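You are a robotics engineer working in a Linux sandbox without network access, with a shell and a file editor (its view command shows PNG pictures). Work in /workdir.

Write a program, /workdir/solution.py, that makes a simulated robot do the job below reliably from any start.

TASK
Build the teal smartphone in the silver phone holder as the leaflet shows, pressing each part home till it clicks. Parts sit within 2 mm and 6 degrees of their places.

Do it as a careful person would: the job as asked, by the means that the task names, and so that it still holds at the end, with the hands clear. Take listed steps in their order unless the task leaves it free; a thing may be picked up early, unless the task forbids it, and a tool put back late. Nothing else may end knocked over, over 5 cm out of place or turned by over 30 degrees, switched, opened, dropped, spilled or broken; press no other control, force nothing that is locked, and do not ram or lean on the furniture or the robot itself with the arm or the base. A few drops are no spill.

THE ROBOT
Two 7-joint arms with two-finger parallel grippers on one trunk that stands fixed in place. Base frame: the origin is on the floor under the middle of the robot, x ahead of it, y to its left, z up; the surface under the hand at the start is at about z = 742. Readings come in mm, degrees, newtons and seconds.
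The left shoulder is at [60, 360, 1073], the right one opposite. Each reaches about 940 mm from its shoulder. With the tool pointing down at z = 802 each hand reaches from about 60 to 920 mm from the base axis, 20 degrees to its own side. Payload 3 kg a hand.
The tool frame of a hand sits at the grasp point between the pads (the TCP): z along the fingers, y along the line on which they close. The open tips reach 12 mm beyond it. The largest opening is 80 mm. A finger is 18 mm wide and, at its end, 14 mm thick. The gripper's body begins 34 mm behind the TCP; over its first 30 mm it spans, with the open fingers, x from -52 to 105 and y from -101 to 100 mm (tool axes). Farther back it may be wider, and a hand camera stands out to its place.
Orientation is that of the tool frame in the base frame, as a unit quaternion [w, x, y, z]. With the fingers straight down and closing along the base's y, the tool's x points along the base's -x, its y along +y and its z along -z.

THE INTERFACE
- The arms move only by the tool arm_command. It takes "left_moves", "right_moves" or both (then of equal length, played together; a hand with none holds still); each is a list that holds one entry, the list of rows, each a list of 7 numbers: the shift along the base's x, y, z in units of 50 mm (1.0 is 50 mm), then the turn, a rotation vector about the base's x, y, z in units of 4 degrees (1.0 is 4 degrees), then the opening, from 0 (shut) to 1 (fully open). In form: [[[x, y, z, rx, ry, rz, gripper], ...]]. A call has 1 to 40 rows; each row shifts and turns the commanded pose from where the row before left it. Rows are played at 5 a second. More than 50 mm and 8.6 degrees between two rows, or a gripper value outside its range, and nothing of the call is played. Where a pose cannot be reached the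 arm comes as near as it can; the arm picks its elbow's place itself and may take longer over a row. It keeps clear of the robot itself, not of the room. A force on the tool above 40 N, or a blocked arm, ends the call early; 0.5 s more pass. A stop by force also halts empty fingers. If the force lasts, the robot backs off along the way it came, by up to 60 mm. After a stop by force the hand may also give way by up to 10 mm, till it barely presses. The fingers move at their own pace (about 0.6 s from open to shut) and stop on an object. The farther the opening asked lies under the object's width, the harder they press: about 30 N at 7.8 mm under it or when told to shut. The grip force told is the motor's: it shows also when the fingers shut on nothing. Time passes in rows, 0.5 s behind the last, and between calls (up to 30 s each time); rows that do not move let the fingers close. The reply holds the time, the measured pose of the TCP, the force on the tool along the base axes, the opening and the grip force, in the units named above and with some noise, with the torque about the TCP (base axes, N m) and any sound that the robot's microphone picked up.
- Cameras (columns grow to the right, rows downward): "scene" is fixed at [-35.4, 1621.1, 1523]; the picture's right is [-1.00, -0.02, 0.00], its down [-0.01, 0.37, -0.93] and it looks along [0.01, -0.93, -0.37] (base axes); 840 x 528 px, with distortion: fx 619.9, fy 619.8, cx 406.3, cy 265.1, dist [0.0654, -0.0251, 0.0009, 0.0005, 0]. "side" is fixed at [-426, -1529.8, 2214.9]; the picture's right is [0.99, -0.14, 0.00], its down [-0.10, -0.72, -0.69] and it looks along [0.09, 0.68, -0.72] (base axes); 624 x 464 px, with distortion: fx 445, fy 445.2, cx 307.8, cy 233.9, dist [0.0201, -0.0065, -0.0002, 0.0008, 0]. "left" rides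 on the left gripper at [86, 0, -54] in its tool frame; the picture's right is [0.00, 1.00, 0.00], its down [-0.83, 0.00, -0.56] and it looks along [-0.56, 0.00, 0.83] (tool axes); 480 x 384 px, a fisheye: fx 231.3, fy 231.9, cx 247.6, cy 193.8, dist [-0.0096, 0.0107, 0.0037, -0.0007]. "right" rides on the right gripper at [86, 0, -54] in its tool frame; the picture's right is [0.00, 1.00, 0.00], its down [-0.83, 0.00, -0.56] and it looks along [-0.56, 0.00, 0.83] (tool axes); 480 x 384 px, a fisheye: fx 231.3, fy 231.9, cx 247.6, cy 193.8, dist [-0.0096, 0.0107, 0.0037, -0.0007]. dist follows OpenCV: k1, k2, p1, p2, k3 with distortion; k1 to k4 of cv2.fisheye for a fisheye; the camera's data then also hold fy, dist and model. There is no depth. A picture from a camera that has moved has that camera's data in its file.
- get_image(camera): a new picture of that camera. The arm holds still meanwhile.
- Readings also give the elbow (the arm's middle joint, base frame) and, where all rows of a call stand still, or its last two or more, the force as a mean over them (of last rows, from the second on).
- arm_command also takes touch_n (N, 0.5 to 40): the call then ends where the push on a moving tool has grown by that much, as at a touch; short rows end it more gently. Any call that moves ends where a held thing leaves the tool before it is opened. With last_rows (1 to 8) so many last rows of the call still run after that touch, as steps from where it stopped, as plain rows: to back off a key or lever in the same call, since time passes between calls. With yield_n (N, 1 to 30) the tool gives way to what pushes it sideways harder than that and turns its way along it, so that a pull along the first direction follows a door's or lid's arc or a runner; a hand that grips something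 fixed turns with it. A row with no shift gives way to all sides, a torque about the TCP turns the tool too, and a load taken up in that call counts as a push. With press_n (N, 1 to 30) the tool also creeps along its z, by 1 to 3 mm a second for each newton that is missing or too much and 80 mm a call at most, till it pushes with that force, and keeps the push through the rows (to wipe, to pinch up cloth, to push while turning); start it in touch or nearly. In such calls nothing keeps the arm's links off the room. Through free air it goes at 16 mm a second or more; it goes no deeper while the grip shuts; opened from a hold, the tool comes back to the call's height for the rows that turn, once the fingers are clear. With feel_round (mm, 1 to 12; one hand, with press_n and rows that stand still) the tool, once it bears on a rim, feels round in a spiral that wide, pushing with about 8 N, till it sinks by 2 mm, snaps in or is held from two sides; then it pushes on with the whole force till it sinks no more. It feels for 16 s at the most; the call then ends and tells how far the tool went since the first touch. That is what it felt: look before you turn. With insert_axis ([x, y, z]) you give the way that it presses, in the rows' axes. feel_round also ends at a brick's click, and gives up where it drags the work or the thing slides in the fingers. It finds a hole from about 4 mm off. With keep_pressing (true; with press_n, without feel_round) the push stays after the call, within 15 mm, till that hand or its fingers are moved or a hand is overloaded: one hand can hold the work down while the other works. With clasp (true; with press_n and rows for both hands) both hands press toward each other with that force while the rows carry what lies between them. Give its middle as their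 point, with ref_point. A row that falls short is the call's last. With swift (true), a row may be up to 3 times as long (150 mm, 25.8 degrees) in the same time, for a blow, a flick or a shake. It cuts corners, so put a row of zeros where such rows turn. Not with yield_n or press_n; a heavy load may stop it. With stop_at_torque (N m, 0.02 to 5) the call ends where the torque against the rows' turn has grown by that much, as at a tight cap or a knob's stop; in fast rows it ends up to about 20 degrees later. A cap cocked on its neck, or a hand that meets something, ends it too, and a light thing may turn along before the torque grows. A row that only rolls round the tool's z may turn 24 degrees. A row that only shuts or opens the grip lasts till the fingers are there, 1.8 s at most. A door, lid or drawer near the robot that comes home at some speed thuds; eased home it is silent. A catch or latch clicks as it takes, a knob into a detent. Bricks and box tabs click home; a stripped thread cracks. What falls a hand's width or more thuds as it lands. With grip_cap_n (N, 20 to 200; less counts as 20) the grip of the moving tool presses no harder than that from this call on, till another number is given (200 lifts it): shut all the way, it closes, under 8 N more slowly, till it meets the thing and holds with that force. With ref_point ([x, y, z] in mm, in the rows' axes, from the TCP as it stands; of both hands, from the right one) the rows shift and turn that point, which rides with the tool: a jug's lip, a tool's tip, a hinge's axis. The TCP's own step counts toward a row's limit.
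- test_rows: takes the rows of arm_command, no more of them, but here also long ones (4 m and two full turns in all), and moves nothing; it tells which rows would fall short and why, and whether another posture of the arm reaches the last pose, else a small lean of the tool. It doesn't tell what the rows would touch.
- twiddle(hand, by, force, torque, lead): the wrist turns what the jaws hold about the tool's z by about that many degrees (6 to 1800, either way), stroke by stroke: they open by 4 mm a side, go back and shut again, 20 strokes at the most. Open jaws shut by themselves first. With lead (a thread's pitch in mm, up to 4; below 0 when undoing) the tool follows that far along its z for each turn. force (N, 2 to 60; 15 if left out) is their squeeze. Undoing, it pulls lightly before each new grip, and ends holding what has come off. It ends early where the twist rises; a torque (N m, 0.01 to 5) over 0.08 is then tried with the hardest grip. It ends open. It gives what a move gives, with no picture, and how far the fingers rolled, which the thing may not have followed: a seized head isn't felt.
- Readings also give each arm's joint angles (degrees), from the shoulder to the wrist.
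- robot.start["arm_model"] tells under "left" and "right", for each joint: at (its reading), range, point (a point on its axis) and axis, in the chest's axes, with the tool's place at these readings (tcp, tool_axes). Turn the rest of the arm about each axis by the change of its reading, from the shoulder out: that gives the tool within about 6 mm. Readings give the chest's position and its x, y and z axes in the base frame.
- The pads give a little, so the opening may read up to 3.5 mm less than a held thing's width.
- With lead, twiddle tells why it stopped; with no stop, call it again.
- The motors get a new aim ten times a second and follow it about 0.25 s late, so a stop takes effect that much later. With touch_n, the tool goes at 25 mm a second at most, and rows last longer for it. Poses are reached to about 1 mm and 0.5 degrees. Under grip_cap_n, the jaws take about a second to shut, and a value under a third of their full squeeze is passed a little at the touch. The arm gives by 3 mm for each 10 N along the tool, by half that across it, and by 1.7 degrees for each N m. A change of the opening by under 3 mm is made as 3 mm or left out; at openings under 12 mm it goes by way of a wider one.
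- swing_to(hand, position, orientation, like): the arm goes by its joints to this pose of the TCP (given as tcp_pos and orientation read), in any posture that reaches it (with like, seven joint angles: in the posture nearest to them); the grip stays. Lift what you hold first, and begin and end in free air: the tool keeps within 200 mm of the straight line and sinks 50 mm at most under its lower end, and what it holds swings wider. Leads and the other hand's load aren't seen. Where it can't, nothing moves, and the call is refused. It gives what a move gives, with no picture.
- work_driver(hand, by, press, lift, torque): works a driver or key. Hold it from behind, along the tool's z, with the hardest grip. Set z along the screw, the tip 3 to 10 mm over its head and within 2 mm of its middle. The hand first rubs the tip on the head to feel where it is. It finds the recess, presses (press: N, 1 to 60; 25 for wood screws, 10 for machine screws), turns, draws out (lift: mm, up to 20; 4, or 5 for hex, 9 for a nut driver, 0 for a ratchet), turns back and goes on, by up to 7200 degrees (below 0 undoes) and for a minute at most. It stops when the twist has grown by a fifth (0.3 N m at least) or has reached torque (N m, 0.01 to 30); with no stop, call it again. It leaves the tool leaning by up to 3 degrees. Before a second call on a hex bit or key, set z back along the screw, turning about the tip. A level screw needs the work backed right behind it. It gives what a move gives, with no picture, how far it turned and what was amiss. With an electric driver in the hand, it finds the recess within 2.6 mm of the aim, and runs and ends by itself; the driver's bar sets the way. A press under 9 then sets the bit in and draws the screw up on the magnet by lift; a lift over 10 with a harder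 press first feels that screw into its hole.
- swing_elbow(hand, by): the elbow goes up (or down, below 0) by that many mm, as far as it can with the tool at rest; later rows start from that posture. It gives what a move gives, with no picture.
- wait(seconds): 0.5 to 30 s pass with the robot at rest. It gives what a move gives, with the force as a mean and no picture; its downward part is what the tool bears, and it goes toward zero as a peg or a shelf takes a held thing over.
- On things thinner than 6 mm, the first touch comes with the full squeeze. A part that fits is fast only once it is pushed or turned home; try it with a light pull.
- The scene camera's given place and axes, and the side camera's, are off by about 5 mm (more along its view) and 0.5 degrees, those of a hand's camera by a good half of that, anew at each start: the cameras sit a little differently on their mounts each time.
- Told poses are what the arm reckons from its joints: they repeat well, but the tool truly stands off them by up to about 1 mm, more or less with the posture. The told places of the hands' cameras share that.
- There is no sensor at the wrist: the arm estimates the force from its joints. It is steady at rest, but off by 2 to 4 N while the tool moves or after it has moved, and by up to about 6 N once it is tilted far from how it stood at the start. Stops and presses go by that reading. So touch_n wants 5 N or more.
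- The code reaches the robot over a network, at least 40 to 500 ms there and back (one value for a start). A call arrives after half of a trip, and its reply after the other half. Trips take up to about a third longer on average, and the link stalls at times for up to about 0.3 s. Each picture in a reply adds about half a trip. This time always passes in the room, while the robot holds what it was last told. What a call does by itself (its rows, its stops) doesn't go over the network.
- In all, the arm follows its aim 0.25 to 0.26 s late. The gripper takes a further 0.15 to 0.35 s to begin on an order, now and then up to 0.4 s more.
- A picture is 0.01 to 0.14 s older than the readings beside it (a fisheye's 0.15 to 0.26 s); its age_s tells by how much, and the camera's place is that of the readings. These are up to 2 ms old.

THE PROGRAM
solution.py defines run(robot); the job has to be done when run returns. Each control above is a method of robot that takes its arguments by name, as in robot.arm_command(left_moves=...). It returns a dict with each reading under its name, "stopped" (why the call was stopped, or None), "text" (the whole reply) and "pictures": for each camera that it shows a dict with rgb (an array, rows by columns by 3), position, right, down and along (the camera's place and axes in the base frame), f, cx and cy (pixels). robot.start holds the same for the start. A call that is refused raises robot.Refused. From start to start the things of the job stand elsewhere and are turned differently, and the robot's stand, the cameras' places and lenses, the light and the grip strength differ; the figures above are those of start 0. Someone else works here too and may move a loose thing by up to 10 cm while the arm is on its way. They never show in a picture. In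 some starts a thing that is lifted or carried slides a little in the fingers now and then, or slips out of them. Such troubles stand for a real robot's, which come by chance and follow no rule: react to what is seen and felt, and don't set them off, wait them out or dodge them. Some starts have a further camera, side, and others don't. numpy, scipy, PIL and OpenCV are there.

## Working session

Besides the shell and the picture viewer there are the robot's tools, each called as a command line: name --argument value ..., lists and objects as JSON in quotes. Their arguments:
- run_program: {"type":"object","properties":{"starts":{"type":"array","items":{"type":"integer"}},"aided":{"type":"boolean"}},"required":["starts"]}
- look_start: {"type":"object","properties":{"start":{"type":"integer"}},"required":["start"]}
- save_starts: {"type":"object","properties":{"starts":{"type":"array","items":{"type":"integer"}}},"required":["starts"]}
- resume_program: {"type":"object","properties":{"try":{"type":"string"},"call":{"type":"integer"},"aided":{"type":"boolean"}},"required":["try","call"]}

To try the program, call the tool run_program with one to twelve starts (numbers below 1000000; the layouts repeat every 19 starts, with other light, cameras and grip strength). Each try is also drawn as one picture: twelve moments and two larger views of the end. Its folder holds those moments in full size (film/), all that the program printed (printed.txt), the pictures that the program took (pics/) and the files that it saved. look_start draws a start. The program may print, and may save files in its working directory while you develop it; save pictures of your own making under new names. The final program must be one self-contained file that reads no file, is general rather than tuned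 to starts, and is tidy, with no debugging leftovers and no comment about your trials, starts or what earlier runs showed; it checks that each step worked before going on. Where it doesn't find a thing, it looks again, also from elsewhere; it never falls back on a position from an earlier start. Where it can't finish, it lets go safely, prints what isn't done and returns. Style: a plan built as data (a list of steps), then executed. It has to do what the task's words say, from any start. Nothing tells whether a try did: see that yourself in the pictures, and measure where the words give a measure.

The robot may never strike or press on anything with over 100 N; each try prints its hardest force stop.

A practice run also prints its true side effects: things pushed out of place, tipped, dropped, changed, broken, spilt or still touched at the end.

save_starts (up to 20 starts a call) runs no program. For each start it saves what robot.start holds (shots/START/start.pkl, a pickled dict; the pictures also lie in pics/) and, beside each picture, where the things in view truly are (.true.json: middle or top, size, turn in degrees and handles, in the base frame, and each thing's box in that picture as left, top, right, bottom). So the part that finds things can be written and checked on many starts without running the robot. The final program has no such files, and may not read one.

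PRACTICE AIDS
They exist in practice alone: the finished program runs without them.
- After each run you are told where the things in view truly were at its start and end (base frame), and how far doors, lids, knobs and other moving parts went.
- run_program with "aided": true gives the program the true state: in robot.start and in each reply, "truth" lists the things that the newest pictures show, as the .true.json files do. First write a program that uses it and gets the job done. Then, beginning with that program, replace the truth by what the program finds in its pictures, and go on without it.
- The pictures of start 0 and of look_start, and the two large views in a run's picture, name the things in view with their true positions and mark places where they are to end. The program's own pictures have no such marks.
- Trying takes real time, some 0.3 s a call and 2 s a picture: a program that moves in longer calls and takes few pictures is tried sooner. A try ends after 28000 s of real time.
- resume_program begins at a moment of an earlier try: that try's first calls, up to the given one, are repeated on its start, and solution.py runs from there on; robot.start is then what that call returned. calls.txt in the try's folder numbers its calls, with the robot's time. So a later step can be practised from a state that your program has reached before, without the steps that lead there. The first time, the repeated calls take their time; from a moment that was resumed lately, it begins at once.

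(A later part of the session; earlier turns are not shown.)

```bash
cd /workdir/dev; wc -l src/*; cat src/a_head.py src/b_geom.py src/c_parts.py
```

```text
   20 src/a_head.py
  162 src/b_geom.py
  186 src/c_parts.py
  248 src/d_fit.py
  216 src/e_search.py
  186 src/f_hand.py
  352 src/g_bench.py
  368 src/h_builder.py
 1738 total
"""Builds the teal smartphone in its holder, part by part, as the leaflet shows.

Every thing is described as a few coloured prisms. Its pose comes from drawing that
description into the hand cameras' pictures and fitting it to them. Each part is picked,
laid on its socket, checked there, and pressed with the fingertips till it is heard to snap.

Units are mm, degrees and newtons; poses are 4 x 4 matrices. A hand's pose has its origin
between the fingertips, z up the hand, y along the closing line and x away from its camera.
"""
import contextlib
import copy
import itertools
from collections import Counter, namedtuple
from dataclasses import dataclass, field

import cv2
import numpy as np
from numpy.linalg import inv as inverse
from scipy.optimize import least_squares, linprog
from scipy.spatial.transform import Rotation


# ---------------------------------------------------------------- poses

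def pose(x=0.0, y=0.0, z=0.0, yaw=0.0):
    c, s = np.cos(np.radians(yaw)), np.sin(np.radians(yaw))
    return np.array([[c, -s, 0, x], [s, c, 0, y], [0, 0, 1, z], [0, 0, 0, 1]], float)


def rigid(rotation, position=(0, 0, 0)):
    result = np.eye(4)
    result[:3, :3], result[:3, 3] = rotation, position
    return result


def turn(vector):
    return Rotation.from_rotvec(vector, degrees=True).as_matrix()


def nudged(frame, twist):
    """Shifts a frame and turns it about its own origin, both in its parent's axes."""
    return rigid(turn(twist[3:]) @ frame[:3, :3], frame[:3, 3] + twist[:3])


def twist_between(start, end):
    rotation = Rotation.from_matrix(end[:3, :3] @ start[:3, :3].T)
    return np.r_[end[:3, 3] - start[:3, 3], rotation.as_rotvec(degrees=True)]


def apply(frame, points):
    return np.asarray(points, float) @ frame[:3, :3].T + frame[:3, 3]


def yaw_of(frame):
    return np.degrees(np.arctan2(frame[1, 0] - frame[0, 1], frame[0, 0] + frame[1, 1]))


def tilt_of(frame):
    return np.degrees(np.arccos(np.clip(frame[2, 2], -1, 1)))


def levelled(frame):
    return pose(*frame[:3, 3], yaw_of(frame))


def raised(frame, height):
    return pose(z=height) @ frame


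def at_height(frame, z):
    return raised(frame, z - frame[2, 3])


def apart(one, other):
    """Distance of two frames, seen from above."""
    return float(np.hypot(*(one[:2, 3] - other[:2, 3])))


def wrapped(angle):
    return (angle + 180) % 360 - 180


def grid(xs, ys, zs):
    return np.stack(np.meshgrid(xs, ys, zs, indexing="ij"), axis=-1).reshape(-1, 3).astype(float)


# ---------------------------------------------------------------- shapes

Prism = namedtuple("Prism", "colour outline bottom top hole")


def rect(width, length, x=0.0, y=0.0, radius=0.0):
    """A rectangle's outline, counter-clockwise, with rounded corners."""
    points = []
    for quarter, (sx, sy) in enumerate([(1, 1), (-1, 1), (-1, -1), (1, -1)]):
        for angle in np.radians(90 * quarter + np.linspace(0, 90, min(4, int(radius + 1.5)))):
            points.append([x + sx * (width / 2 - radius) + radius * np.cos(angle),
                           y + sy * (length / 2 - radius) + radius * np.sin(angle)])
    return np.array(points)


def disc(diameter, x=0.0, y=0.0):
    angles = np.linspace(0, 2 * np.pi, 20 if diameter > 7 else 12, endpoint=False)
    return np.c_[x + diameter / 2 * np.cos(angles), y + diameter / 2 * np.sin(angles)]


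def solid(colour, outline, bottom, top, hole=None):
    return Prism(colour, np.asarray(outline, float), bottom, top, hole)


def mark(colour, outline, z, hole=None):
    return solid(colour, outline, z, z, hole)


def subdivided(outline, longest=18.0):
    """Adds points along long edges, which the fisheye bends."""
    ends = np.roll(outline, -1, axis=0)
    return np.concatenate([np.linspace(a, b, int(np.linalg.norm(b - a) / longest) + 1, endpoint=False)
                           for a, b in zip(outline, ends)])


def bounds(outline):
    """Middle and half size of the box round an outline."""
    low, high = outline.min(axis=0), outline.max(axis=0)
    return np.r_[low + high, high - low] / 2


class Shape:
    """Upright prisms, cut into layers that can be painted from the bottom up."""

    def __init__(self, prisms):
        levels = {p.top for p in prisms} | set(np.arange(2.0, 20.0, 2.0))
        self.lids, lid_points, walls, self.wall_faces = [], [], [], []
        for prism in prisms:
            rings = [subdivided(prism.outline)] + ([] if prism.hole is None else [subdivided(prism.hole[::-1])])
            spans = []
            for ring in rings:
                first = sum(map(len, lid_points))
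                spans.append(slice(first, first + len(ring)))
                lid_points.append(np.c_[ring, np.full(len(ring), prism.top)])
            self.lids.append((prism.top, prism.colour, spans))
            cuts = sorted({prism.bottom} | {z for z in levels if prism.bottom < z <= prism.top})
            for ring, (low, high) in itertools.product(rings, zip(cuts, cuts[1:])):
                for a, b in zip(ring, np.roll(ring, -1, axis=0)):
                    facing = round(np.arctan2(a[0] - b[0], b[1] - a[1]) / (np.pi / 2))
                    walls.append([[*a, low], [*b, low], [*b, high], [*a, high]])
                    self.wall_faces.append(((low + high) / 2, prism.colour, facing))
        self.lid_points, self.walls = np.concatenate(lid_points), np.array(walls)
        self.points = np.concatenate([self.lid_points, self.walls[:, 0]])
        self.height = self.points[:, 2].max()
        self.radius = np.linalg.norm(self.points[:, :2], axis=1).max()
        half = bounds(self.points[:, :2])[2:] - 1
        self.underside = grid(*(np.linspace(-h, h, int(h / 1.5) + 2) for h in half), [0])
        self.blocks = np.array([[*bounds(p.outline), p.top, *([0, 0] if p.hole is None else bounds(p.hole)[2:])]
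                                for p in prisms if p.top > p.bottom])

    def strokes(self, project, eye, size):
        """The faces turned to the eye that fall on a canvas: height, order, colour, facing and pixels."""
        along, sight = self.walls[:, 1] - self.walls[:, 0], eye - self.walls[:, :2].mean(axis=1)
        front = np.flatnonzero(along[:, 1] * sight[:, 0] > along[:, 0] * sight[:, 1])
        quads, lids = project(self.walls[front]), project(self.lid_points)
        shown = ((quads.max(axis=1) > 0) & (quads.min(axis=1) < size)).all(axis=1)
        quads, lids = np.round(quads * 16).astype(np.int32), np.round(lids * 16).astype(np.int32)
        distance = np.linalg.norm(sight[:, :2], axis=1)
        for index, quad in zip(front[shown], quads[shown]):
            height, colour, facing = self.wall_faces[index]
            yield height, -distance[index], colour, facing, [quad]
        for order, (height, colour, spans) in enumerate(self.lids):
            yield height, order, colour, None, [lids[span] for span in spans]

    def sideways(self, points):
        """How far each point, in the shape's own axes, lies beside each of its blocks."""
        offset = np.abs(points[:, None, :2] - self.blocks[:, :2])
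        in_hole = np.where(self.blocks[:, 5] > 0, (self.blocks[:, 5:] - offset).min(axis=2), -np.inf)
        return np.maximum((offset - self.blocks[:, 2:4]).max(axis=2), in_hole)

    def tops(self, points):
        return np.where(self.sideways(points) < 0, self.blocks[:, 4], 0).max(axis=1)

    def gaps(self, points):
        """How far the points stay from the shape. Room above it counts double."""
        return np.maximum(self.sideways(points), 2 * (points[:, None, 2] - self.blocks[:, 4])).min(axis=1)


# ---------------------------------------------------------------- the things of the job

COLOURS = dict(
    ground=(140, 135, 110), silver=(140, 148, 148), steel=(130, 138, 135), white=(188, 193, 180), screw=(170, 175, 180),
    frame=(98, 105, 108), rim=(102, 110, 110), foil=(52, 56, 55), text=(105, 110, 108), label=(115, 103, 50),
    black=(27, 30, 28), rubber=(40, 44, 44), plastic=(38, 40, 39), glass=(24, 28, 31), lens=(41, 55, 92),
    yellow=(180, 152, 40), gold=(175, 148, 48), brass=(148, 125, 58), amber=(112, 82, 36), copper=(145, 95, 58),
    red=(138, 48, 34), green=(46, 80, 55), teal=(42, 120, 125), blue=(48, 63, 95), cobalt=(44, 70, 120))
SIDE_SHADE = 0.45
BOARD_TOP, RIM_TOP = 1.3, 2.55
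PAD_TOP, FRAME_FLOOR, COVER_TOP, RING_FLOOR = 14.0, 3.3, 10.0, 10.5

# Where a part is gripped and pressed: middle, size, the lowest and highest point for the fingertips,
# and the hand's yaws that close on it (0 closes along the part's y).
Handle = namedtuple("Handle", "x y width length low top yaws")


@dataclass(eq=False)
class Part:
    """A kind of thing. A small one also knows how it looks when it lies upside down or on a side."""
    name: str
    shape: Shape
    handle: Handle = None
    symmetry: int = 1
    overturned: tuple = ()

    @property
    def small(self):
        return self.shape.radius < 15

    def likes(self, frame):
        """All poses in which the part looks and fits as in this one."""
        return [frame @ pose(yaw=360 * k / self.symmetry) for k in range(self.symmetry)]


@dataclass(eq=False)
class Thing:
    """A part at a pose, with the holds that have failed on it there. While it is not sure which part it is,
    the merits tell how well each kind of part explains its pictures."""
    part: Part
    pose: np.ndarray
    merits: dict = field(default_factory=dict)
    fumbles: list = field(default_factory=list)

    def points(self):
        return apply(self.pose, self.part.shape.points)

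    def gaps(self, points):
        return self.part.shape.gaps(apply(inverse(self.pose), points))

    def tops(self, points):
        """How high it stands under each point."""
        local = apply(inverse(self.pose), points)
        local[:, 2] = self.part.shape.tops(local)
        return np.where(local[:, 2] > 0, apply(self.pose, local)[:, 2], 0)


def plain(name, colour, outline, height, symmetry):
    """A small part that shows no marks. It rolls over best when it is gripped across its x."""
    handle = Handle(0, 0, *2 * bounds(outline)[2:], 1.3, height, 90 + np.arange(0, 360, 360 / symmetry))
    return Part(name, Shape([solid(colour, outline, 0, height)]), handle, symmetry)


def small_part(name, colour, outline, height, marks, yaws, symmetry):
    """A prism with marks on its top."""
    width, length = 2 * bounds(outline)[2:]
    prisms = [solid(colour, outline, 0, height)] + [mark(c, o, height) for c, o in marks]
    upside_down = plain(name, colour, outline if width >= length else outline[::-1, ::-1], height, symmetry)
    on_a_side = [plain(name, colour, rect(a, height), b, 2) for a, b in [(width, length), (length, width)][:1 + (symmetry == 2)]]
    return Part(name, Shape(prisms), Handle(0, 0, width, length, 1.3, height, yaws), symmetry, (upside_down, *on_a_side))


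def module(name, colour, width, length, height, *marks):
    return small_part(name, colour, rect(width, length, radius=0.8), height, marks, (0, 90), 4 if width == length else 2)


def button(name, colour, diameter, height, *marks):
    return small_part(name, colour, disc(diameter), height, marks, (0,), 24)


def socket(colour, width, length, x, y):
    return solid(colour, rect(width + 2.5, length + 2.5, x, y), BOARD_TOP, RIM_TOP, rect(width + 0.95, length + 0.95, x, y))


def vents(spacing):
    return [("black", disc(1.1, x, y)) for x in (-spacing, spacing) for y in (-4, 0, 4)]


def holder_prisms():
    prisms = [solid("silver", rect(93.7, 179.2, radius=7.2), 1.3, 8.45), solid("rubber", rect(43.6, 111.2), 8.45, PAD_TOP),
              mark("yellow", [[-11, 76.8], [11, 76.8], [0, 87.7]], 8.45)]
    for sx, sy in itertools.product((-1, 1), repeat=2):
        prisms += [solid("black", rect(4.84, 23.84, sx * 32.86, sy * 63.18), 8.45, 17.8),
                   solid("black", rect(17, 4.84, sx * 21.94, sy * 72.68), 8.45, 17.8),
                   solid("screw", disc(6.5, sx * 40.6, sy * 83.65), 8.45, 10.8)]
    return prisms


def frame_prisms():
    outline = rect(60, 140, radius=7.7)
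    return [solid("glass", outline, 0, 1.7), solid("frame", outline, 1.7, FRAME_FLOOR),
            solid("rim", rect(56.25, 136.1, radius=5.7), FRAME_FLOOR, 5.6, rect(53.8, 133.7, radius=4.7)),
            *[solid("rim", rect(53.8, 0.7, 0, y), FRAME_FLOOR, 4.6) for y in (-42.4, 14.1, 57.85)],
            *[solid("rim", rect(0.7, 8.7, x, 62.5), FRAME_FLOOR, 4.6) for x in (-8.55, 8.55)],
            *[solid("gold", rect(10, 5.8, x, 62.4), FRAME_FLOOR, 3.9) for x in (-16, 16)],
            mark("foil", rect(44, 46, 0, -13.8, 2.5), FRAME_FLOOR), mark("copper", rect(30, 12, 0, 27.9, 1.5), FRAME_FLOOR)]


def cover_prisms():
    prisms = [solid("teal", rect(60, 140, radius=7.8), 0, COVER_TOP),
              solid("teal", disc(17.6, 0, 16), COVER_TOP, 11.65, disc(15.8, 0, 16))]
    for x in (-16, 0, 16):
        prisms += [solid("steel", disc(14.8, x, 46.7), COVER_TOP, 11.65, disc(12.5, x, 46.7)),
                   mark("plastic", disc(8.8, x, 46.7), COVER_TOP)]
    return prisms


HOLDER = Part("phone holder", Shape(holder_prisms()))
REST = Part("board rest", Shape([solid("black", rect(270, 28.6), 0, 4),
                                 *[solid("rubber", rect(270, 7.5, 0, y), 4, 11) for y in (-10.55, 10.55)]]), symmetry=2)
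LEAFLET = Part("leaflet", Shape([solid("white", rect(310, 420, 155, 0), -3, 0)]))
FRAME = Part("phone frame", Shape(frame_prisms()), Handle(0, 0, 60, 140, 1.3, 3.3, (90, 270)))
COVER = Part("back cover", Shape(cover_prisms()), Handle(0, -4, 60, 130, 3, COVER_TOP, (90, 270)))
CHARGING_BOARD = Part("charging board", Shape([
    solid("blue", rect(52.5, 23.1, radius=4), 0, BOARD_TOP), socket("black", 17, 15, -14.45, 0),
    socket("black", 8, 14, 9.63, 0), socket("black", 7, 13, 20.1, 0),
    solid("silver", rect(7.5, 12.4, 0, -4.4), BOARD_TOP, 5.4)]), Handle(0, -4.4, 7.5, 12.4, 3.1, 5.4, (0, 90, 180, 270)))
MAIN_BOARD = Part("main board", Shape([
    solid("green", rect(52.8, 41.4, radius=2.5), 0, BOARD_TOP), socket("black", 13, 13, -16, 10.5),
    socket("black", 11, 11, 0, 10.5), socket("black", 11, 14, 16, 10.5), socket("steel", 16, 14, -15.6, -10.4),
    socket("steel", 13, 14, 16, -10.4), solid("silver", rect(10, 14, 0.5, -10), BOARD_TOP, 6),
    mark("rubber", rect(6.8, 5.9, 0.5, -11.9), 6)]), Handle(0.5, -10, 10, 14, 3.2, 6, (0, 90, 180, 270)))
BATTERY = Part("battery", Shape([
    solid("plastic", rect(52, 54, radius=2), 0, 6), mark("yellow", rect(52, 9.7, 0, 22.15, 1), 6),
    mark("text", rect(8, 8, 0, -20), 6), mark("text", rect(33, 4.5, 0, 8.5), 6),
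    mark("label", rect(29, 4, 0, -10.3), 6)]), Handle(0, 0, 52, 54, 1.8, 6, (90, 270)))
EARPIECE = module("earpiece", "white", 15, 7.4, 6, ("black", rect(10.75, 3.6, radius=1.2)))
RADIO_SHIELD = module("radio shield", "steel", 13, 14, 4.1, *vents(3.5))
PROCESSOR_SHIELD = module("processor shield", "copper", 16, 14, 4.1, *vents(5))
MAIN_CAMERA = module("main camera", "plastic", 13, 13, 6.8, ("steel", disc(9.6)), ("glass", disc(6.5)), ("lens", disc(3.2)))
WIDE_CAMERA = module("wide camera", "brass", 11, 11, 6.15, ("black", disc(9.3)), ("lens", disc(3)))
ZOOM_CAMERA = module("zoom camera", "cobalt", 11, 14, 6.75, ("black", disc(9.3)), ("lens", disc(3)))
LOUDSPEAKER = module("loudspeaker", "plastic", 17, 15, 6.05,
                     ("silver", rect(13.2, 11.2, radius=2.5)), ("plastic", rect(10.2, 8.2, radius=1.5)))
VIBRATION_UNIT = module("vibration unit", "steel", 8, 14, 4.9, ("amber", rect(5, 8, radius=0.8)))
HEADPHONE_PORT = module("headphone port", "red", 7, 13, 5.4, *[("gold", rect(4, 1.55, 0, y)) for y in (-4, 0, 4)])
LENS_CAP = button("lens cap", "black", 12, 3.8, ("steel", disc(11.2)), ("glass", disc(7.6)), ("lens", disc(3.5)))
READER = button("fingerprint reader", "white", 15, 3.7, ("brass", disc(12)), ("white", disc(11)))

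LARGE_PARTS = (COVER, FRAME, REST, MAIN_BOARD, BATTERY, CHARGING_BOARD)
SMALL_PARTS = (EARPIECE, RADIO_SHIELD, PROCESSOR_SHIELD, MAIN_CAMERA, WIDE_CAMERA, ZOOM_CAMERA, LOUDSPEAKER,
               VIBRATION_UNIT, HEADPHONE_PORT, LENS_CAP, READER)


# ---------------------------------------------------------------- the plan

# A part goes to a place on its parent. With a brace, one fingertip holds the phone down at that
# point of the parent while the other presses: a press beyond the holder's pad would tip it.
Step = namedtuple("Step", "part parent place snaps brace", defaults=(True, None))


def build_plan():
    """The leaflet's panels in order. Within a panel, parts that need more finger room come first."""
    return [
        Step(FRAME, HOLDER, pose(0, 0, PAD_TOP), snaps=False),
        Step(CHARGING_BOARD, FRAME, pose(0, -54.65, FRAME_FLOOR)),
        Step(MAIN_BOARD, FRAME, pose(0, 36, FRAME_FLOOR)),
        Step(EARPIECE, FRAME, pose(0, 62.5, FRAME_FLOOR), brace=(0, 24)),
        Step(RADIO_SHIELD, MAIN_BOARD, pose(16, -10.4, BOARD_TOP)),
        Step(PROCESSOR_SHIELD, MAIN_BOARD, pose(-15.6, -10.4, BOARD_TOP)),
        Step(WIDE_CAMERA, MAIN_BOARD, pose(0, 10.5, BOARD_TOP)),
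        Step(MAIN_CAMERA, MAIN_BOARD, pose(-16, 10.5, BOARD_TOP)),
        Step(ZOOM_CAMERA, MAIN_BOARD, pose(16, 10.5, BOARD_TOP)),
        Step(LOUDSPEAKER, CHARGING_BOARD, pose(-14.45, 0, BOARD_TOP)),
        Step(VIBRATION_UNIT, CHARGING_BOARD, pose(9.63, 0, BOARD_TOP)),
        Step(HEADPHONE_PORT, CHARGING_BOARD, pose(20.1, 0, BOARD_TOP)),
        Step(BATTERY, FRAME, pose(0, -14.15, FRAME_FLOOR)),
        Step(COVER, FRAME, pose(0, 0, FRAME_FLOOR)),
        *[Step(LENS_CAP, COVER, pose(x, 46.7, RING_FLOOR)) for x in (0, -16, 16)],
        Step(READER, COVER, pose(0, 16, RING_FLOOR)),
    ]


STOCK = Counter(step.part.name for step in build_plan())
```

```bash
cd /workdir/dev; cat src/f_hand.py src/g_bench.py
```

```text
# ---------------------------------------------------------------- the hands

TOOL = rigid(np.diag([-1.0, 1.0, -1.0]), (0, 0, 12.5))
FULL_OPENING, FINGER_HALF, FINGER_THICKNESS = 80.0, 9.0, 14.0
ARM_REACH, ARM_NEAREST, ARM_EASY, ARM_ACROSS = 775.0, 255.0, 300.0, 270.0
WRIST_MIDDLE, WRIST_RANGE, WRIST_HEIGHT = -45.0, 150.0, 220.0
ROW_SHIFT, ROW_TURN, ROWS_A_CALL = 50.0, 4.0, 40
LONGEST_TURN = 8.0
CONTACT, SAFE_TOUCH = 4.0, 12.0
GIVE = 0.1
ELBOW_DRIFT, MOST_TWIST = 60.0, 70.0
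BODY = np.r_[grid((-20, 20), np.linspace(-101, 101, 9), (46, 110)), grid((-32, 32), (-40, 0, 40), (46,)),
             grid((-106, -72, 53), (-18, 18), (56, 95)), grid((-55, 55), (-55, 55), (140, 200, 260))]


def finger_points(opening):
    """Points on the underside and the flanks of both fingers, in the hand's axes, for one opening or many."""
    tip = grid(np.linspace(-FINGER_HALF, FINGER_HALF, 7), np.linspace(0, FINGER_THICKNESS, 5), (0,))
    flank = grid((-10, 0, 10), (FINGER_THICKNESS,), (15,)) + np.linspace(0, 1, 3)[:, None, None] * (0, 14, 18)
    one = np.r_[tip, flank.reshape(-1, 3)] + np.multiply.outer(opening, [[0, 0.5, 0]])
    return np.concatenate([one, one * (1, -1, 1)], axis=-2)


class Setback(Exception):
    """A step went wrong in a way that looking again and retrying may mend."""


class DeadEnd(Exception):
    """The job cannot go on."""


class Hand:
    """One arm with its gripper and camera."""

    def __init__(self, robot, name, sounds):
        self.robot, self.name, self.sounds = robot, name, sounds
        self.side = 1 if name == "left" else -1
        self.shoulder = np.array([60.0, self.side * 360.0])
        self.datum, self.correction, self.tint = 0.0, np.eye(4), np.ones(3)
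        self.load, self.grip, self.stuck = None, None, False
        self.read(robot.start)
        self.easy_joints = self.joints
        self.aim, self.opening = self.pose, min(self.width, FULL_OPENING)

    def read(self, reply):
        tool = rigid(Rotation.from_quat(np.roll(reply[f"{self.name}_orientation"], -1)).as_matrix(), reply[f"{self.name}_tcp_pos"])
        self.pose = raised(tool @ inverse(TOOL), -self.datum)
        self.force, self.joints = np.array(reply[f"{self.name}_force"]), list(reply[f"{self.name}_joint angles"])
        self.width, self.squeeze = reply[f"{self.name}_grip_width"], reply[f"{self.name}_finger_force"]
        self.elbow = np.array(reply[f"{self.name}_elbow"])
        self.listen(reply)

    def listen(self, reply):
        self.sounds.update((reply.get("heard") or "").replace(",", " ").split())

    def bearing(self, frame):
        x, y = frame[:2, 3] - self.shoulder
        return np.degrees(np.arctan2(y, x))

    def wrist(self, frame):
        """How far the wrist's last joint stands from the middle of its range at that pose."""
        return wrapped(self.side * (yaw_of(frame) - self.bearing(frame)) - WRIST_MIDDLE)

    def heading(self, frame):
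        """The pose's yaw, counted the way round that the wrist can go."""
        return self.bearing(frame) + self.side * (self.wrist(frame) + WRIST_MIDDLE)

    def stretch(self, frame):
        return np.linalg.norm(apply(frame, [0, 0, WRIST_HEIGHT])[:2] - self.shoulder)

    def strain(self, frame):
        """Near 0 for a pose that is easily reached, infinite for one that is not reached."""
        stretch, wrist = self.stretch(frame), abs(self.wrist(frame))
        if not ARM_NEAREST < stretch < ARM_REACH or wrist > WRIST_RANGE or -self.side * frame[1, 3] > ARM_ACROSS:
            return np.inf
        return (stretch / ARM_REACH) ** 12 + (wrist / WRIST_RANGE) ** 4

    def within_reach(self, frame):
        """The frame, shifted towards the shoulder or away from it till the arm gets there at any height."""
        for _ in range(3):
            stretch = self.stretch(frame)
            frame = pose(*(frame[:2, 3] - self.shoulder) * (np.clip(stretch, ARM_EASY, ARM_REACH - 15) / stretch - 1)) @ frame
        return frame

    def posed(self, x, y, z, wrist):
        """The upright pose at a point with the wrist that far from its middle."""
        return pose(x, y, z, self.bearing(pose(x, y)) + self.side * (WRIST_MIDDLE + wrist))

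    def line(self, start, end, stride):
        """Poses a row apart on the straight way between two poses."""
        swing = self.heading(end) - self.heading(start)
        swung = nudged(start, np.r_[0, 0, 0, 0, 0, swing])
        rest = twist_between(swung, end)
        count = int(max(np.linalg.norm(rest[:3]) / stride, np.hypot(swing, np.linalg.norm(rest[3:])) / LONGEST_TURN)) + 1
        return [nudged(nudged(swung, share * rest), np.r_[0, 0, 0, 0, 0, (share - 1) * swing])
                for share in np.arange(1, count + 1) / count]

    def move(self, *waypoints, opening=None, stride=40.0, still=0, late=0, resync=0.3, **options):
        """Goes through the waypoints, with the new opening from so many rows late on. The arm gives a little, so the
        aim is kept apart from the measured pose; resync is the share of their difference that the next move makes up for."""
        before, self.opening = self.opening, self.opening if opening is None else min(opening, FULL_OPENING)
        poses = [self.aim]
        for waypoint in waypoints:
            poses += self.line(poses[-1], waypoint, stride)
        poses += poses[-1:] * still
        units = np.repeat([ROW_SHIFT, ROW_TURN], 3)
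        rows = [[*map(float, twist_between(a @ TOOL, b @ TOOL) / units), float((before if row < late else self.opening) / FULL_OPENING)]
                for row, (a, b) in enumerate(zip(poses, poses[1:]))]
        for first in range(0, len(rows), ROWS_A_CALL):
            reply = self.robot.arm_command(**{f"{self.name}_moves": [rows[first:first + ROWS_A_CALL]]}, **options)
            self.read(reply)
            if reply["stopped"]:
                self.aim = self.pose
                raise Setback(f"the {self.name} hand was stopped: {reply['stopped']}")
        miss = twist_between(poses[-1], self.pose)
        if resync and (np.linalg.norm(miss[:3]) > 6 or np.linalg.norm(miss[3:]) > 4):
            self.aim, self.stuck = self.pose, True
            raise Setback(f"the {self.name} hand fell short of its aim")
        self.aim = nudged(poses[-1], resync * miss)

    def settle(self, target, within=0.25):
        """Creeps up to a pose in free air, against the joints' friction."""
        for _ in range(5):
            self.move(target, stride=12, resync=0.8)
            miss = twist_between(target, self.pose)
            if np.hypot(*miss[:2]) < within and abs(miss[2]) < 0.4:
                break

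    def sink(self, target, force=CONTACT + 1, done=lambda: False):
        """Goes down in small steps till it is at the target, pushes with that force or is done. A load
        bends the arm, so each step also steers the hand back in line. Tells how far above the target it ended."""
        rest, push = self.force, np.zeros(3)
        for _ in range(40):
            miss = twist_between(self.pose, target)
            if miss[2] > -0.2 or push[2] > force or done():
                break
            step = 0.7 * miss * (1, 1, 0, 1, 1, 0)
            step[:2] += GIVE * push[:2] * (np.linalg.norm(push) > CONTACT)
            step[2] = -2.0 if push[2] > CONTACT else np.clip(miss[2], -1.2, -0.4)
            self.move(nudged(self.aim, step), stride=0.8, resync=0)
            push = self.force - rest
        return self.pose[2, 3] - target[2, 3]

    def ease_off(self):
        """Takes the push off what the hand has met below it."""
        self.move(at_height(self.aim, self.pose[2, 3]), resync=0)

    def lift_off(self):
        """Rises just clear of what the hand rests on."""
        clear = self.pose[2, 3] + 0.35
        for _ in range(12):
            if self.pose[2, 3] < clear:
                self.move(raised(self.aim, 0.5), resync=0)

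    def set_fingers(self, opening, still=3):
        self.move(opening=opening, still=still, resync=0)

    def holds_something(self):
        return self.width > 2 and self.squeeze > 3

    def raise_elbow(self):
        """Each move lets the elbow drift sideways a little, and the hand's readings hold best with it on top."""
        drift = apply(inverse(pose(*self.shoulder, 0, self.bearing(self.pose))), self.elbow)[1]
        if abs(drift) > ELBOW_DRIFT:
            with contextlib.suppress(self.robot.Refused):
                self.read(self.robot.swing_elbow(hand=self.name, by=200))

    def cramped(self):
        """Whether the arm has got into a posture that hinders it."""
        return self.stuck or abs(self.joints[2]) > MOST_TWIST

    def unwind(self):
        """Brings the arm back to an easy posture. The hand swings about meanwhile, so it must be in free air."""
        tool = raised(self.pose, self.datum) @ TOOL
        orientation = np.roll(Rotation.from_matrix(tool[:3, :3]).as_quat(), 1)
        with contextlib.suppress(self.robot.Refused):
            self.read(self.robot.swing_to(hand=self.name, position=tool[:3, 3].tolist(), orientation=orientation.tolist(),
                                          like=self.easy_joints))
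        self.aim, self.stuck = self.pose, False

    def look(self):
        reply = self.robot.get_image(camera=self.name)
        self.listen(reply)
        return View(reply["pictures"][self.name], self.pose, self.width, self.correction, self.tint)


# ---------------------------------------------------------------- what lies where

PROUD = 1.2
IN_PLACE = 1.4


class Bench:
    """The holder, the leaflet, the mat's outline, the parts built so far and the things that lie loose.
    The upset part is one that may have turned over in a mishap."""

    def __init__(self, holder, leaflet):
        self.holder, self.leaflet, self.mat = holder, leaflet, None
        self.built, self.loose, self.upset = [], [], None

    def things(self, but=None):
        return [thing for thing in (self.holder, *self.built, *self.loose) if thing is not but]

    def backdrop(self, but=None):
        """The things that others may lie on or be seen against."""
        return [thing for thing in self.things(but) if thing in self.built or not thing.part.small]

    def seat(self, step):
        return next(thing for thing in self.things() if thing.part is step.parent).pose @ step.place

    def offset(self, step, thing):
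        """How far the thing is from the step's seat, its turn included."""
        lever = 0.5 * thing.part.shape.radius * (thing.part.symmetry < 5)
        misses = [twist_between(seat, thing.pose) for seat in thing.part.likes(self.seat(step))]
        return min(np.hypot(np.hypot(*miss[:2]), lever * np.radians(miss[5])) for miss in misses)

    def build(self, step):
        """Notes that the step's part is home."""
        seat = self.seat(step)
        self.loose = [thing for thing in self.loose if thing.part.name != step.part.name or apart(thing.pose, seat) > 5]
        self.built.append(Thing(step.part, seat))
        self.upset = None

    def inside_mat(self, point):
        return cv2.pointPolygonTest(self.mat, tuple(map(float, point[:2])), True)

    def on_mat(self, thing):
        return self.inside_mat(thing.pose[:3, 3]) > 3

    def lying_on(self, base, but):
        return [thing for thing in self.loose if thing not in (base, but) and thing.pose[2, 3] > base.pose[2, 3] + 1.5
                and base.tops(apply(thing.pose, thing.part.shape.underside)).any()]

    def lacks(self, part, among=None):
        """Whether there must be one more such part than there are among some things, or among all that are known."""
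        return sum(thing.part.name == part.name for thing in (self.things() if among is None else among)) < STOCK[part.name]

    def looks(self, part):
        """All the ways in which such a part may show."""
        return (self.upset, *self.upset.overturned) if self.upset and self.upset.name == part.name else (part,)

    def kinds(self):
        """All that a small loose thing may be."""
        return [look for part in SMALL_PARTS if self.lacks(part, self.built) for look in self.looks(part)]

    def likeliest(self, part):
        """The loose thing that is known to be that part, or else the one that looks most like it."""
        def odds(thing):
            own = [sighting.merit for look, sighting in thing.merits.items() if look.name == part.name]
            return 2 * max(own) - thing.merits[thing.part].merit if own else 0

        sure = [thing for thing in self.loose if thing.part.name == part.name and not thing.merits]
        unsure = [thing for thing in self.loose if odds(thing) > LEAST_MERIT / 2]
        if sure:
            return min(sure, key=lambda thing: apart(thing.pose, self.holder.pose))
        return max(unsure, key=odds, default=None)

    def chart(self, views, z, pixel):
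        return Chart(views, pose(*self.holder.pose[:2, 3] + (30, 0), z), 620, 1000, pixel)

    def seek(self, chart, part):
        """Adds the part where the chart shows it best, on the mat or on other things."""
        for look in self.looks(part):
            known = self.things() if part.small else self.backdrop()
            sightings = [sighting for sighting in chart.sightings(look, known) if self.inside_mat(sighting.pose[:3, 3]) > -30]
            found = [(lying_pose(chart.views, look, sighting.pose, known), sighting) for sighting in sightings[:4 if part.small else 2]]
            found = [Sighting(lying.merit + 3 * sighting.merit, lying.pose) for lying, sighting in found
                     if not part.small or lying.merit > 0 and not self.built_at(part, lying.pose)]
            if found:
                self.loose.append(Thing(look, max(found, key=merit_of).pose))

    def built_at(self, part, frame):
        return any(thing.part.name == part.name and apart(thing.pose, frame) < 5 for thing in self.built)

    def gather(self, views, around=None):
        """Adds the small things that the views show on the mat, everywhere or round one pose, and that are new."""
        views = [view.without([self.leaflet, *self.backdrop()], 3) for view in views]
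        chart = self.chart(views, TABLE + 3, 1.5) if around is None else Chart(views, pose(*around[:2, 3], TABLE + 3), 150, 150, 1.5)
        for spot in chart.specks():
            frame = pose(*spot[:2], TABLE)
            known = any(thing.part.small and apart(thing.pose, frame) < 9 for thing in self.loose)
            near = best_views(views, Thing(MAIN_CAMERA, frame))
            if near and not known and self.inside_mat(spot) > -25 and self.leaflet.gaps(spot[None])[0] > 0:
                thing = identify(near, frame, self.kinds())
                if thing.merits[thing.part].merit > LEAST_MERIT:
                    self.loose.append(thing)

    def sight_phone(self, views, loose):
        """Refits the holder with the phone in it, and then the phone, which has a little play there."""
        views = [view.without([loose], 2) for view in views]
        group = [self.holder, *self.built]
        self.holder, *self.built = carried(group, fit(views, group, (2, 2, FIXED, FIXED, FIXED, 1), softens=(1.5, 0.0)).pose)
< truncated lines 295-309 >
... [thing if look is part else turned(views, look, thing.pose, others, surroundings(part, thing.pose)) for look in looks]
        starts += [Thing(start.part, start.pose @ pose(yaw=90)) for start in starts if part.small and start.part.symmetry == 2]
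        fits = [Thing(start.part, fit(views, [start], (4, 4, 1.5, tilt, tilt, 8), others).pose) for start in starts]
        focus = np.concatenate([surroundings(one.part, one.pose) for one in fits])
        merits = [judged(views, [one], others, focus).merit for one in fits]
        merit, best = max(merits), fits[np.argmax(merits)]
        thing.part, thing.pose = best.part, best.pose
        if merit < max(LEAST_MERIT, judged(views, others, (), focus).merit + LEAST_GAIN) or buried(part, thing.pose, others):
            self.loose.remove(thing)
        elif part.small:
            thing.pose = at_height(thing.pose, TABLE) if thing.pose[2, 3] < TABLE + 2.5 else thing.pose
            self.loose = [one for one in self.loose if one is thing or not one.part.small or apart(one.pose, thing.pose) > 5]
        self.gather(views, thing.pose)
        return thing in self.loose


# ---------------------------------------------------------------- where the hands go

HOVER, CLOSE_SURVEY, SURVEY, OVERVIEW = TABLE + 45, TABLE + 100, TABLE + 145, TABLE + 310
BODY_ROOM, BODY_LEEWAY, PICK_ROOM, SEAT_ROOM = 25.0, 8.0, 2.5, 1.6
RELEASE, NARROWEST = 3.5, 12.5
SHIFTS = (0, -1, 1, -2, 2, -3.2, 3.2, -4.5, 4.5)
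LEANS, LOWEST_TIP, LEAST_BITE, LEAN_INSET = (-8, 8, -16, 16, -24, 24), 0.4, 1.4, 2.2
ROLL_FROM, ROLL_TO, ROLL_SWEEP, ROLL_ROOM = 45, -24, 135.0, 4.5

# The hold is the hand's pose in the part's axes, the width that of the part between the fingers, and the
# play how much narrower it may get by turning between them. The landing is how it will be turned on its seat.
Grip = namedtuple("Grip", "cost hold width play opening landing", defaults=(None, None))


def cost_of(grip):
    return grip.cost if grip else np.inf


def clearance(frames, points, things, floor=TABLE):
    """For each of some poses, how far the points that it carries stay from the things and the table."""
    frames = np.asarray(frames)
    placed = (points @ frames[:, :3, :3].transpose(0, 2, 1) + frames[:, None, :3, 3]).reshape(-1, 3)
    gaps = 2 * (placed[:, 2] - floor) + PICK_ROOM
    for thing in things:
        shape, local = thing.part.shape, apply(inverse(thing.pose), placed)
        near = (np.hypot(local[:, 0], local[:, 1]) < shape.radius + BODY_ROOM) & (local[:, 2] < shape.height + BODY_ROOM)
        gaps[near] = np.minimum(gaps[near], shape.gaps(local[near]))
    return gaps.reshape(len(frames), -1).min(axis=1)


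def finger_ends(thing, grip):
    """The corners of the open fingers' ends when they are about to take the thing."""
    reach = grip.width / 2 + 4 + FINGER_THICKNESS
    return apply(thing.pose @ grip.hold, grid((-FINGER_HALF, FINGER_HALF), (-reach, reach), [0]))


def holds(part, yaws, shifts, tips, leans=(0,)):
    """The ways to hold a part. A leaning hand holds it near the fingertips' lower edge."""
    handle, grips = part.handle, []
    for yaw, shift, tip, lean in itertools.product(yaws, shifts, tips, leans):
        inset, edge = np.sign(lean) * np.array([LEAN_INSET, FINGER_HALF])
        hold = pose(handle.x, handle.y, tip, yaw) @ pose(x=shift + inset) @ rigid(turn([0, lean, 0])) @ pose(x=-edge)
        across = np.abs(hold[:2, 1])
        width = handle.width if part.symmetry > 4 else float(across @ (handle.width, handle.length))
        play = width - (handle.width, handle.length)[across.argmax()]
        grips.append(Grip(0.12 * abs(shift) + 0.5 * (tip - tips[0]) + 0.15 * abs(lean) + 0.5 * play, hold, width, play))
    return grips


def bites(part, grip):
    """Whether both pads cover enough of the faces or corners that they would close on."""
    handle = part.handle
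    rim = subdivided(disc(handle.width) if part.symmetry > 4 else rect(handle.width, handle.length), 1.0)
    x, y, z = apply(inverse(grip.hold), np.c_[rim + (handle.x, handle.y), np.full(len(rim), handle.top - LEAST_BITE)]).T
    covered = (np.abs(x) < FINGER_HALF - 0.5) & (z > 0)
    return all(covered[touched].sum() >= min(touched.sum(), 5) for touched in (y > y.max() - 0.15, y < y.min() + 0.15))


class Planner:
    """Chooses poses and ways for the hands that keep clear of the things on the bench."""

    def __init__(self, bench):
        self.bench = bench

    def room(self, frames):
        return clearance([at_height(frame, max(frame[2, 3], HOVER)) for frame in frames], BODY, [self.bench.leaflet]).min()

    def drawn_back(self, frame, distance):
        return pose(*-distance * levelled(self.bench.leaflet.pose)[:2, 0]) @ frame

    def way(self, hand, target):
        """Waypoints to above a target: up and across, as far in front of the leaflet as need be."""
        height = max(hand.aim[2, 3], target[2, 3], HOVER)
        up, over = (hand.within_reach(at_height(frame, height)) for frame in (hand.aim, target))
        least = min(BODY_ROOM, self.room([up, over]) - 2)
        for back in range(0, 280, 40):
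            way = [up, *(hand.within_reach(self.drawn_back(frame, back)) for frame in (up, over)), over]
            if self.room([frame for start, end in zip(way, way[1:]) for frame in hand.line(start, end, 20)]) > least:
                break
        return [*way, at_height(target, max(target[2, 3], HOVER))]

    def station(self, hand, frame):
        """The frame, brought within easy reach and drawn back from the leaflet as far as the hand needs."""
        frame = hand.within_reach(frame)
        while self.room([frame]) < BODY_ROOM:
            frame = self.drawn_back(frame, 5)
        return frame

    def close_stations(self, hand, thing):
        """Two poses above a thing, a quarter turn apart."""
        x, y, z = thing.pose[:3, 3]
        stations = [self.station(hand, hand.posed(x, y, max(HOVER, z + 35), wrist)) for wrist in range(-120, 121, 30)]
        return min([*zip(stations, stations[3:]), *zip(stations[3:], stations)],
                   key=lambda pair: sum(apart(one, thing.pose) for one in pair) + 0.05 * abs(hand.wrist(pair[0]) - hand.wrist(hand.aim)))

    def hindrance(self, hand, frames, openings, things, wanted, leeway=0.0):
        """What speaks against each pose: strain, and too little room for the gripper's body or, at each of
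        the openings, for its fingers. The body's outline is generous, and the leeway may cut into it."""
        things = [self.bench.leaflet, *things]
        fingers = np.min([clearance(frames, finger_points(opening), things) for opening in openings], axis=0)
        body = clearance(frames, BODY, things)
        cost = 2 * np.maximum(wanted - fingers, 0) + 0.1 * np.maximum(BODY_ROOM - body, 0) + 2 * np.maximum(-body, 0)
        return np.where((fingers > 0.1) & (body > -leeway), cost + [hand.strain(frame) for frame in frames], np.inf)

    def taking(self, hand, thing, grips, leeway=0.0):
        """The cheapest of the grips for taking the thing where it lies, with the opening for that, or None."""
        def fumbled(grip):
            return any(abs(grip.hold[:3, 1] @ hold[:3, 1]) > 0.98 and apart(grip.hold, hold) < 2 for hold in thing.fumbles)

        grips = [grip for grip in grips if not fumbled(grip)]
        if not grips:
            return None
        frames, widths = thing.pose @ np.array([grip.hold for grip in grips]), np.array([grip.width for grip in grips])
        openings = np.maximum(widths + [[8], [4]], NARROWEST)
        costs = np.array([self.hindrance(hand, frames, (widths, opening), self.bench.things(thing), PICK_ROOM, leeway) + penalty
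                          for penalty, opening in enumerate(openings)])
        return min((grip._replace(cost=grip.cost + cost.min(), opening=opening[cost.argmin()])
                    for grip, cost, opening in zip(grips, costs.T, openings.T) if np.isfinite(cost.min())), key=cost_of, default=None)

    def seating_grip(self, hand, thing, step):
        """The best grip with which the hand can both take the thing and lay it well on its seat, or None."""
        part, turns = thing.part, np.array(thing.part.likes(np.eye(4)))
        tips = np.arange(part.handle.low, max(part.handle.top - 2, part.handle.low + 0.1), 0.8)
        seats, grips = raised(self.bench.seat(step), PROUD * step.snaps) @ turns, []
        for grip in holds(part, part.handle.yaws, SHIFTS, tips):
            openings = grip.width, max(grip.width + RELEASE, NARROWEST)
            costs = self.hindrance(hand, seats @ grip.hold, openings, self.bench.things(thing), SEAT_ROOM)
            grips += [grip._replace(cost=grip.cost + costs.min(), hold=like @ grip.hold, landing=turns[costs.argmin()] @ inverse(like))
                      for like in turns]
        least = min(map(cost_of, grips))
        return self.taking(hand, thing, [grip for grip in grips if grip.cost < least + 1.5])

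    def any_grip(self, hand, thing):
        """The best grip for just moving the thing elsewhere, or None. Beside the mat it lies lower than the mat's
        top, so the fingers should keep off the mat, and the more so the farther out it lies."""
        part, handle = thing.part, thing.part.handle
        shifts = np.linspace(-1, 1, 5) * max(6, 0.35 * handle.length)
        tips, yaws = np.arange(LOWEST_TIP if part.small else handle.low, handle.top - 1.4, 1.3), range(0, 360, 15)
        if not part.small:
            grips = [grip for grip in holds(part, yaws[::6], shifts, tips, (0, -8, 8)) if grip.width < FULL_OPENING - 8]
        elif thing.pose[2, 3] > TABLE:
            grips = holds(part, yaws, shifts, tips, (0, *LEANS))
        elif self.bench.on_mat(thing):
            grips = holds(part, yaws, shifts, [handle.low]) + holds(part, yaws, shifts, [LOWEST_TIP], LEANS)
        else:
            weight = 0.1 if self.bench.inside_mat(thing.pose[:3, 3]) > -7 else 0.3
            grips = [grip._replace(cost=grip.cost + weight * max(-5, *map(self.bench.inside_mat, finger_ends(thing, grip))))
                     for grip in holds(part, yaws, shifts, [LOWEST_TIP])]
        return self.taking(hand, thing, [grip for grip in grips if bites(part, grip)], BODY_LEEWAY)

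    def rolling_grip(self, hand, thing):
        """The best grip for rolling an overturned thing over, or None. The hand leans far away from its shoulder."""
        grips = holds(thing.part, thing.part.handle.yaws, [-LEAN_INSET], [LOWEST_TIP], [ROLL_FROM])
        return self.taking(hand, thing, [grip for grip in grips if abs(hand.wrist(thing.pose @ grip.hold) + WRIST_MIDDLE) < 95])

    def spots(self, hand):
        """Spots on the mat that the hand reaches from any side, the nearest first."""
        spots = grid(np.arange(-200, 200, 20), np.arange(-400, 400, 20), [0]) + (*self.bench.holder.pose[:2, 3], TABLE)
        spots = [pose(*spot) for spot in spots if self.bench.inside_mat(spot) > 15]
        spots = [spot for spot in spots if hand.stretch(spot) < ARM_REACH - 20 and -hand.side * spot[1, 3] < ARM_ACROSS - 30]
        spots = [spot for spot in spots if self.room([spot @ pose(yaw=yaw) for yaw in range(0, 360, 45)]) > BODY_ROOM]
        return sorted(spots, key=lambda spot: apart(spot, hand.pose))

    def rolling_sweep(self, hand):
        """Start and end of a low sweep over bare mat, for the hand leaning the other way."""
        lean = rigid(turn([0, ROLL_TO, 0]))
        lowest = apply(lean, np.r_[apply(inverse(hand.grip.hold), hand.load.part.shape.points), finger_points(0)])[:, 2].min()
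        height = ROLL_ROOM - lowest
        things = [self.bench.leaflet, *self.bench.things(hand.load)]
        for spot, wrist in itertools.product(self.spots(hand), (45, 0, 90)):
            middle = hand.posed(*spot[:2, 3], TABLE + height, wrist)
            frames = [middle @ pose(x=x) @ lean for x in np.linspace(0.5, -0.5, 9) * ROLL_SWEEP]
            strip = apply(middle, grid(np.linspace(-0.8, 0.6, 18) * ROLL_SWEEP, np.linspace(-35, 35, 8), [-height]))
            if (min(map(self.bench.inside_mat, strip[::3])) > 15 and all(thing.gaps(strip).min() > 5 for thing in things)
                    and clearance(frames, BODY, things).min() > 8
                    and all(hand.strain(frame) < 1 and hand.stretch(frame) > ARM_EASY + 30 for frame in frames)):
                return frames[0], frames[-1]
        raise Setback("the mat has no free stretch")

    def free_spot(self, hands, hand):
        """The best pose for the hand to leave its load at: nearby, well on the mat, with room all round,
        and where any hand can grip it again."""
        def drawback(spot):
            overhang = max(shape.radius + 35 - self.bench.inside_mat(spot[:3, 3]), 0)
            beyond = max(0, abs(spot[1, 3]) + 60 - ARM_ACROSS, *(one.stretch(spot) + 60 - ARM_REACH for one in hands))
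            return apart(spot, hand.pose) / 100 + overhang / 20 + (beyond / 15) ** 2

        shape, hold, things = hand.load.part.shape, hand.grip.hold, self.bench.things(hand.load)
        spots, yaws = self.spots(hand), range(0, 360, 30)
        landings = np.array([spot @ pose(yaw=yaw) for spot in spots for yaw in yaws])
        footprint = np.r_[apply(hold, finger_points(hand.width + 20)[::3]), np.c_[disc(50), np.zeros(20)], shape.underside[::7]]
        room = clearance(landings, footprint * (1, 1, 0), things, floor=0)
        costs = (np.repeat([drawback(spot) for spot in spots], len(yaws)) + (np.maximum(20 - room, 0) / 5) ** 2
                 + self.hindrance(hand, landings @ hold, (hand.width + RELEASE,), things, PICK_ROOM) + np.where(room > 4, 0, np.inf))
        if not np.isfinite(costs.min()):
            raise Setback("the mat has no free spot")
        return landings[costs.argmin()] @ hold

    def press_pose(self, hand, step, thing):
        """The hand's pose with its fingertips on the part when that is home, and their opening."""
        handle, seat = step.part.handle, self.bench.seat(step)
        top = seat @ pose(handle.x, handle.y, handle.top)
        if step.brace:
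            span = step.place[1, 3] - step.brace[1]
            options, opening = [(0, 0, -span / 2, yaw) for yaw in (0, 180)], span - FINGER_THICKNESS
        else:
            shifts = itertools.product(np.arange(-4.5, 5, 1.5), np.arange(-9, 10, 1.5), (0, 90, 180, 270))
            options, opening = [(0.1 * abs(x) + 0.07 * abs(y), *apply(pose(yaw=yaw), [x, y, 0])[:2], yaw) for x, y, yaw in shifts], 0
        frames = [top @ pose(x, y, 0, yaw) for _, x, y, yaw in options]
        things = [Thing(step.part, raised(seat, -1)), *self.bench.things(thing)]
        costs = self.hindrance(hand, [raised(frame, 0.2) for frame in frames], (opening,), things, SEAT_ROOM) + [one[0] for one in options]
        if not np.isfinite(costs.min()):
            raise Setback("there is no room to press it")
        return frames[costs.argmin()], opening
```

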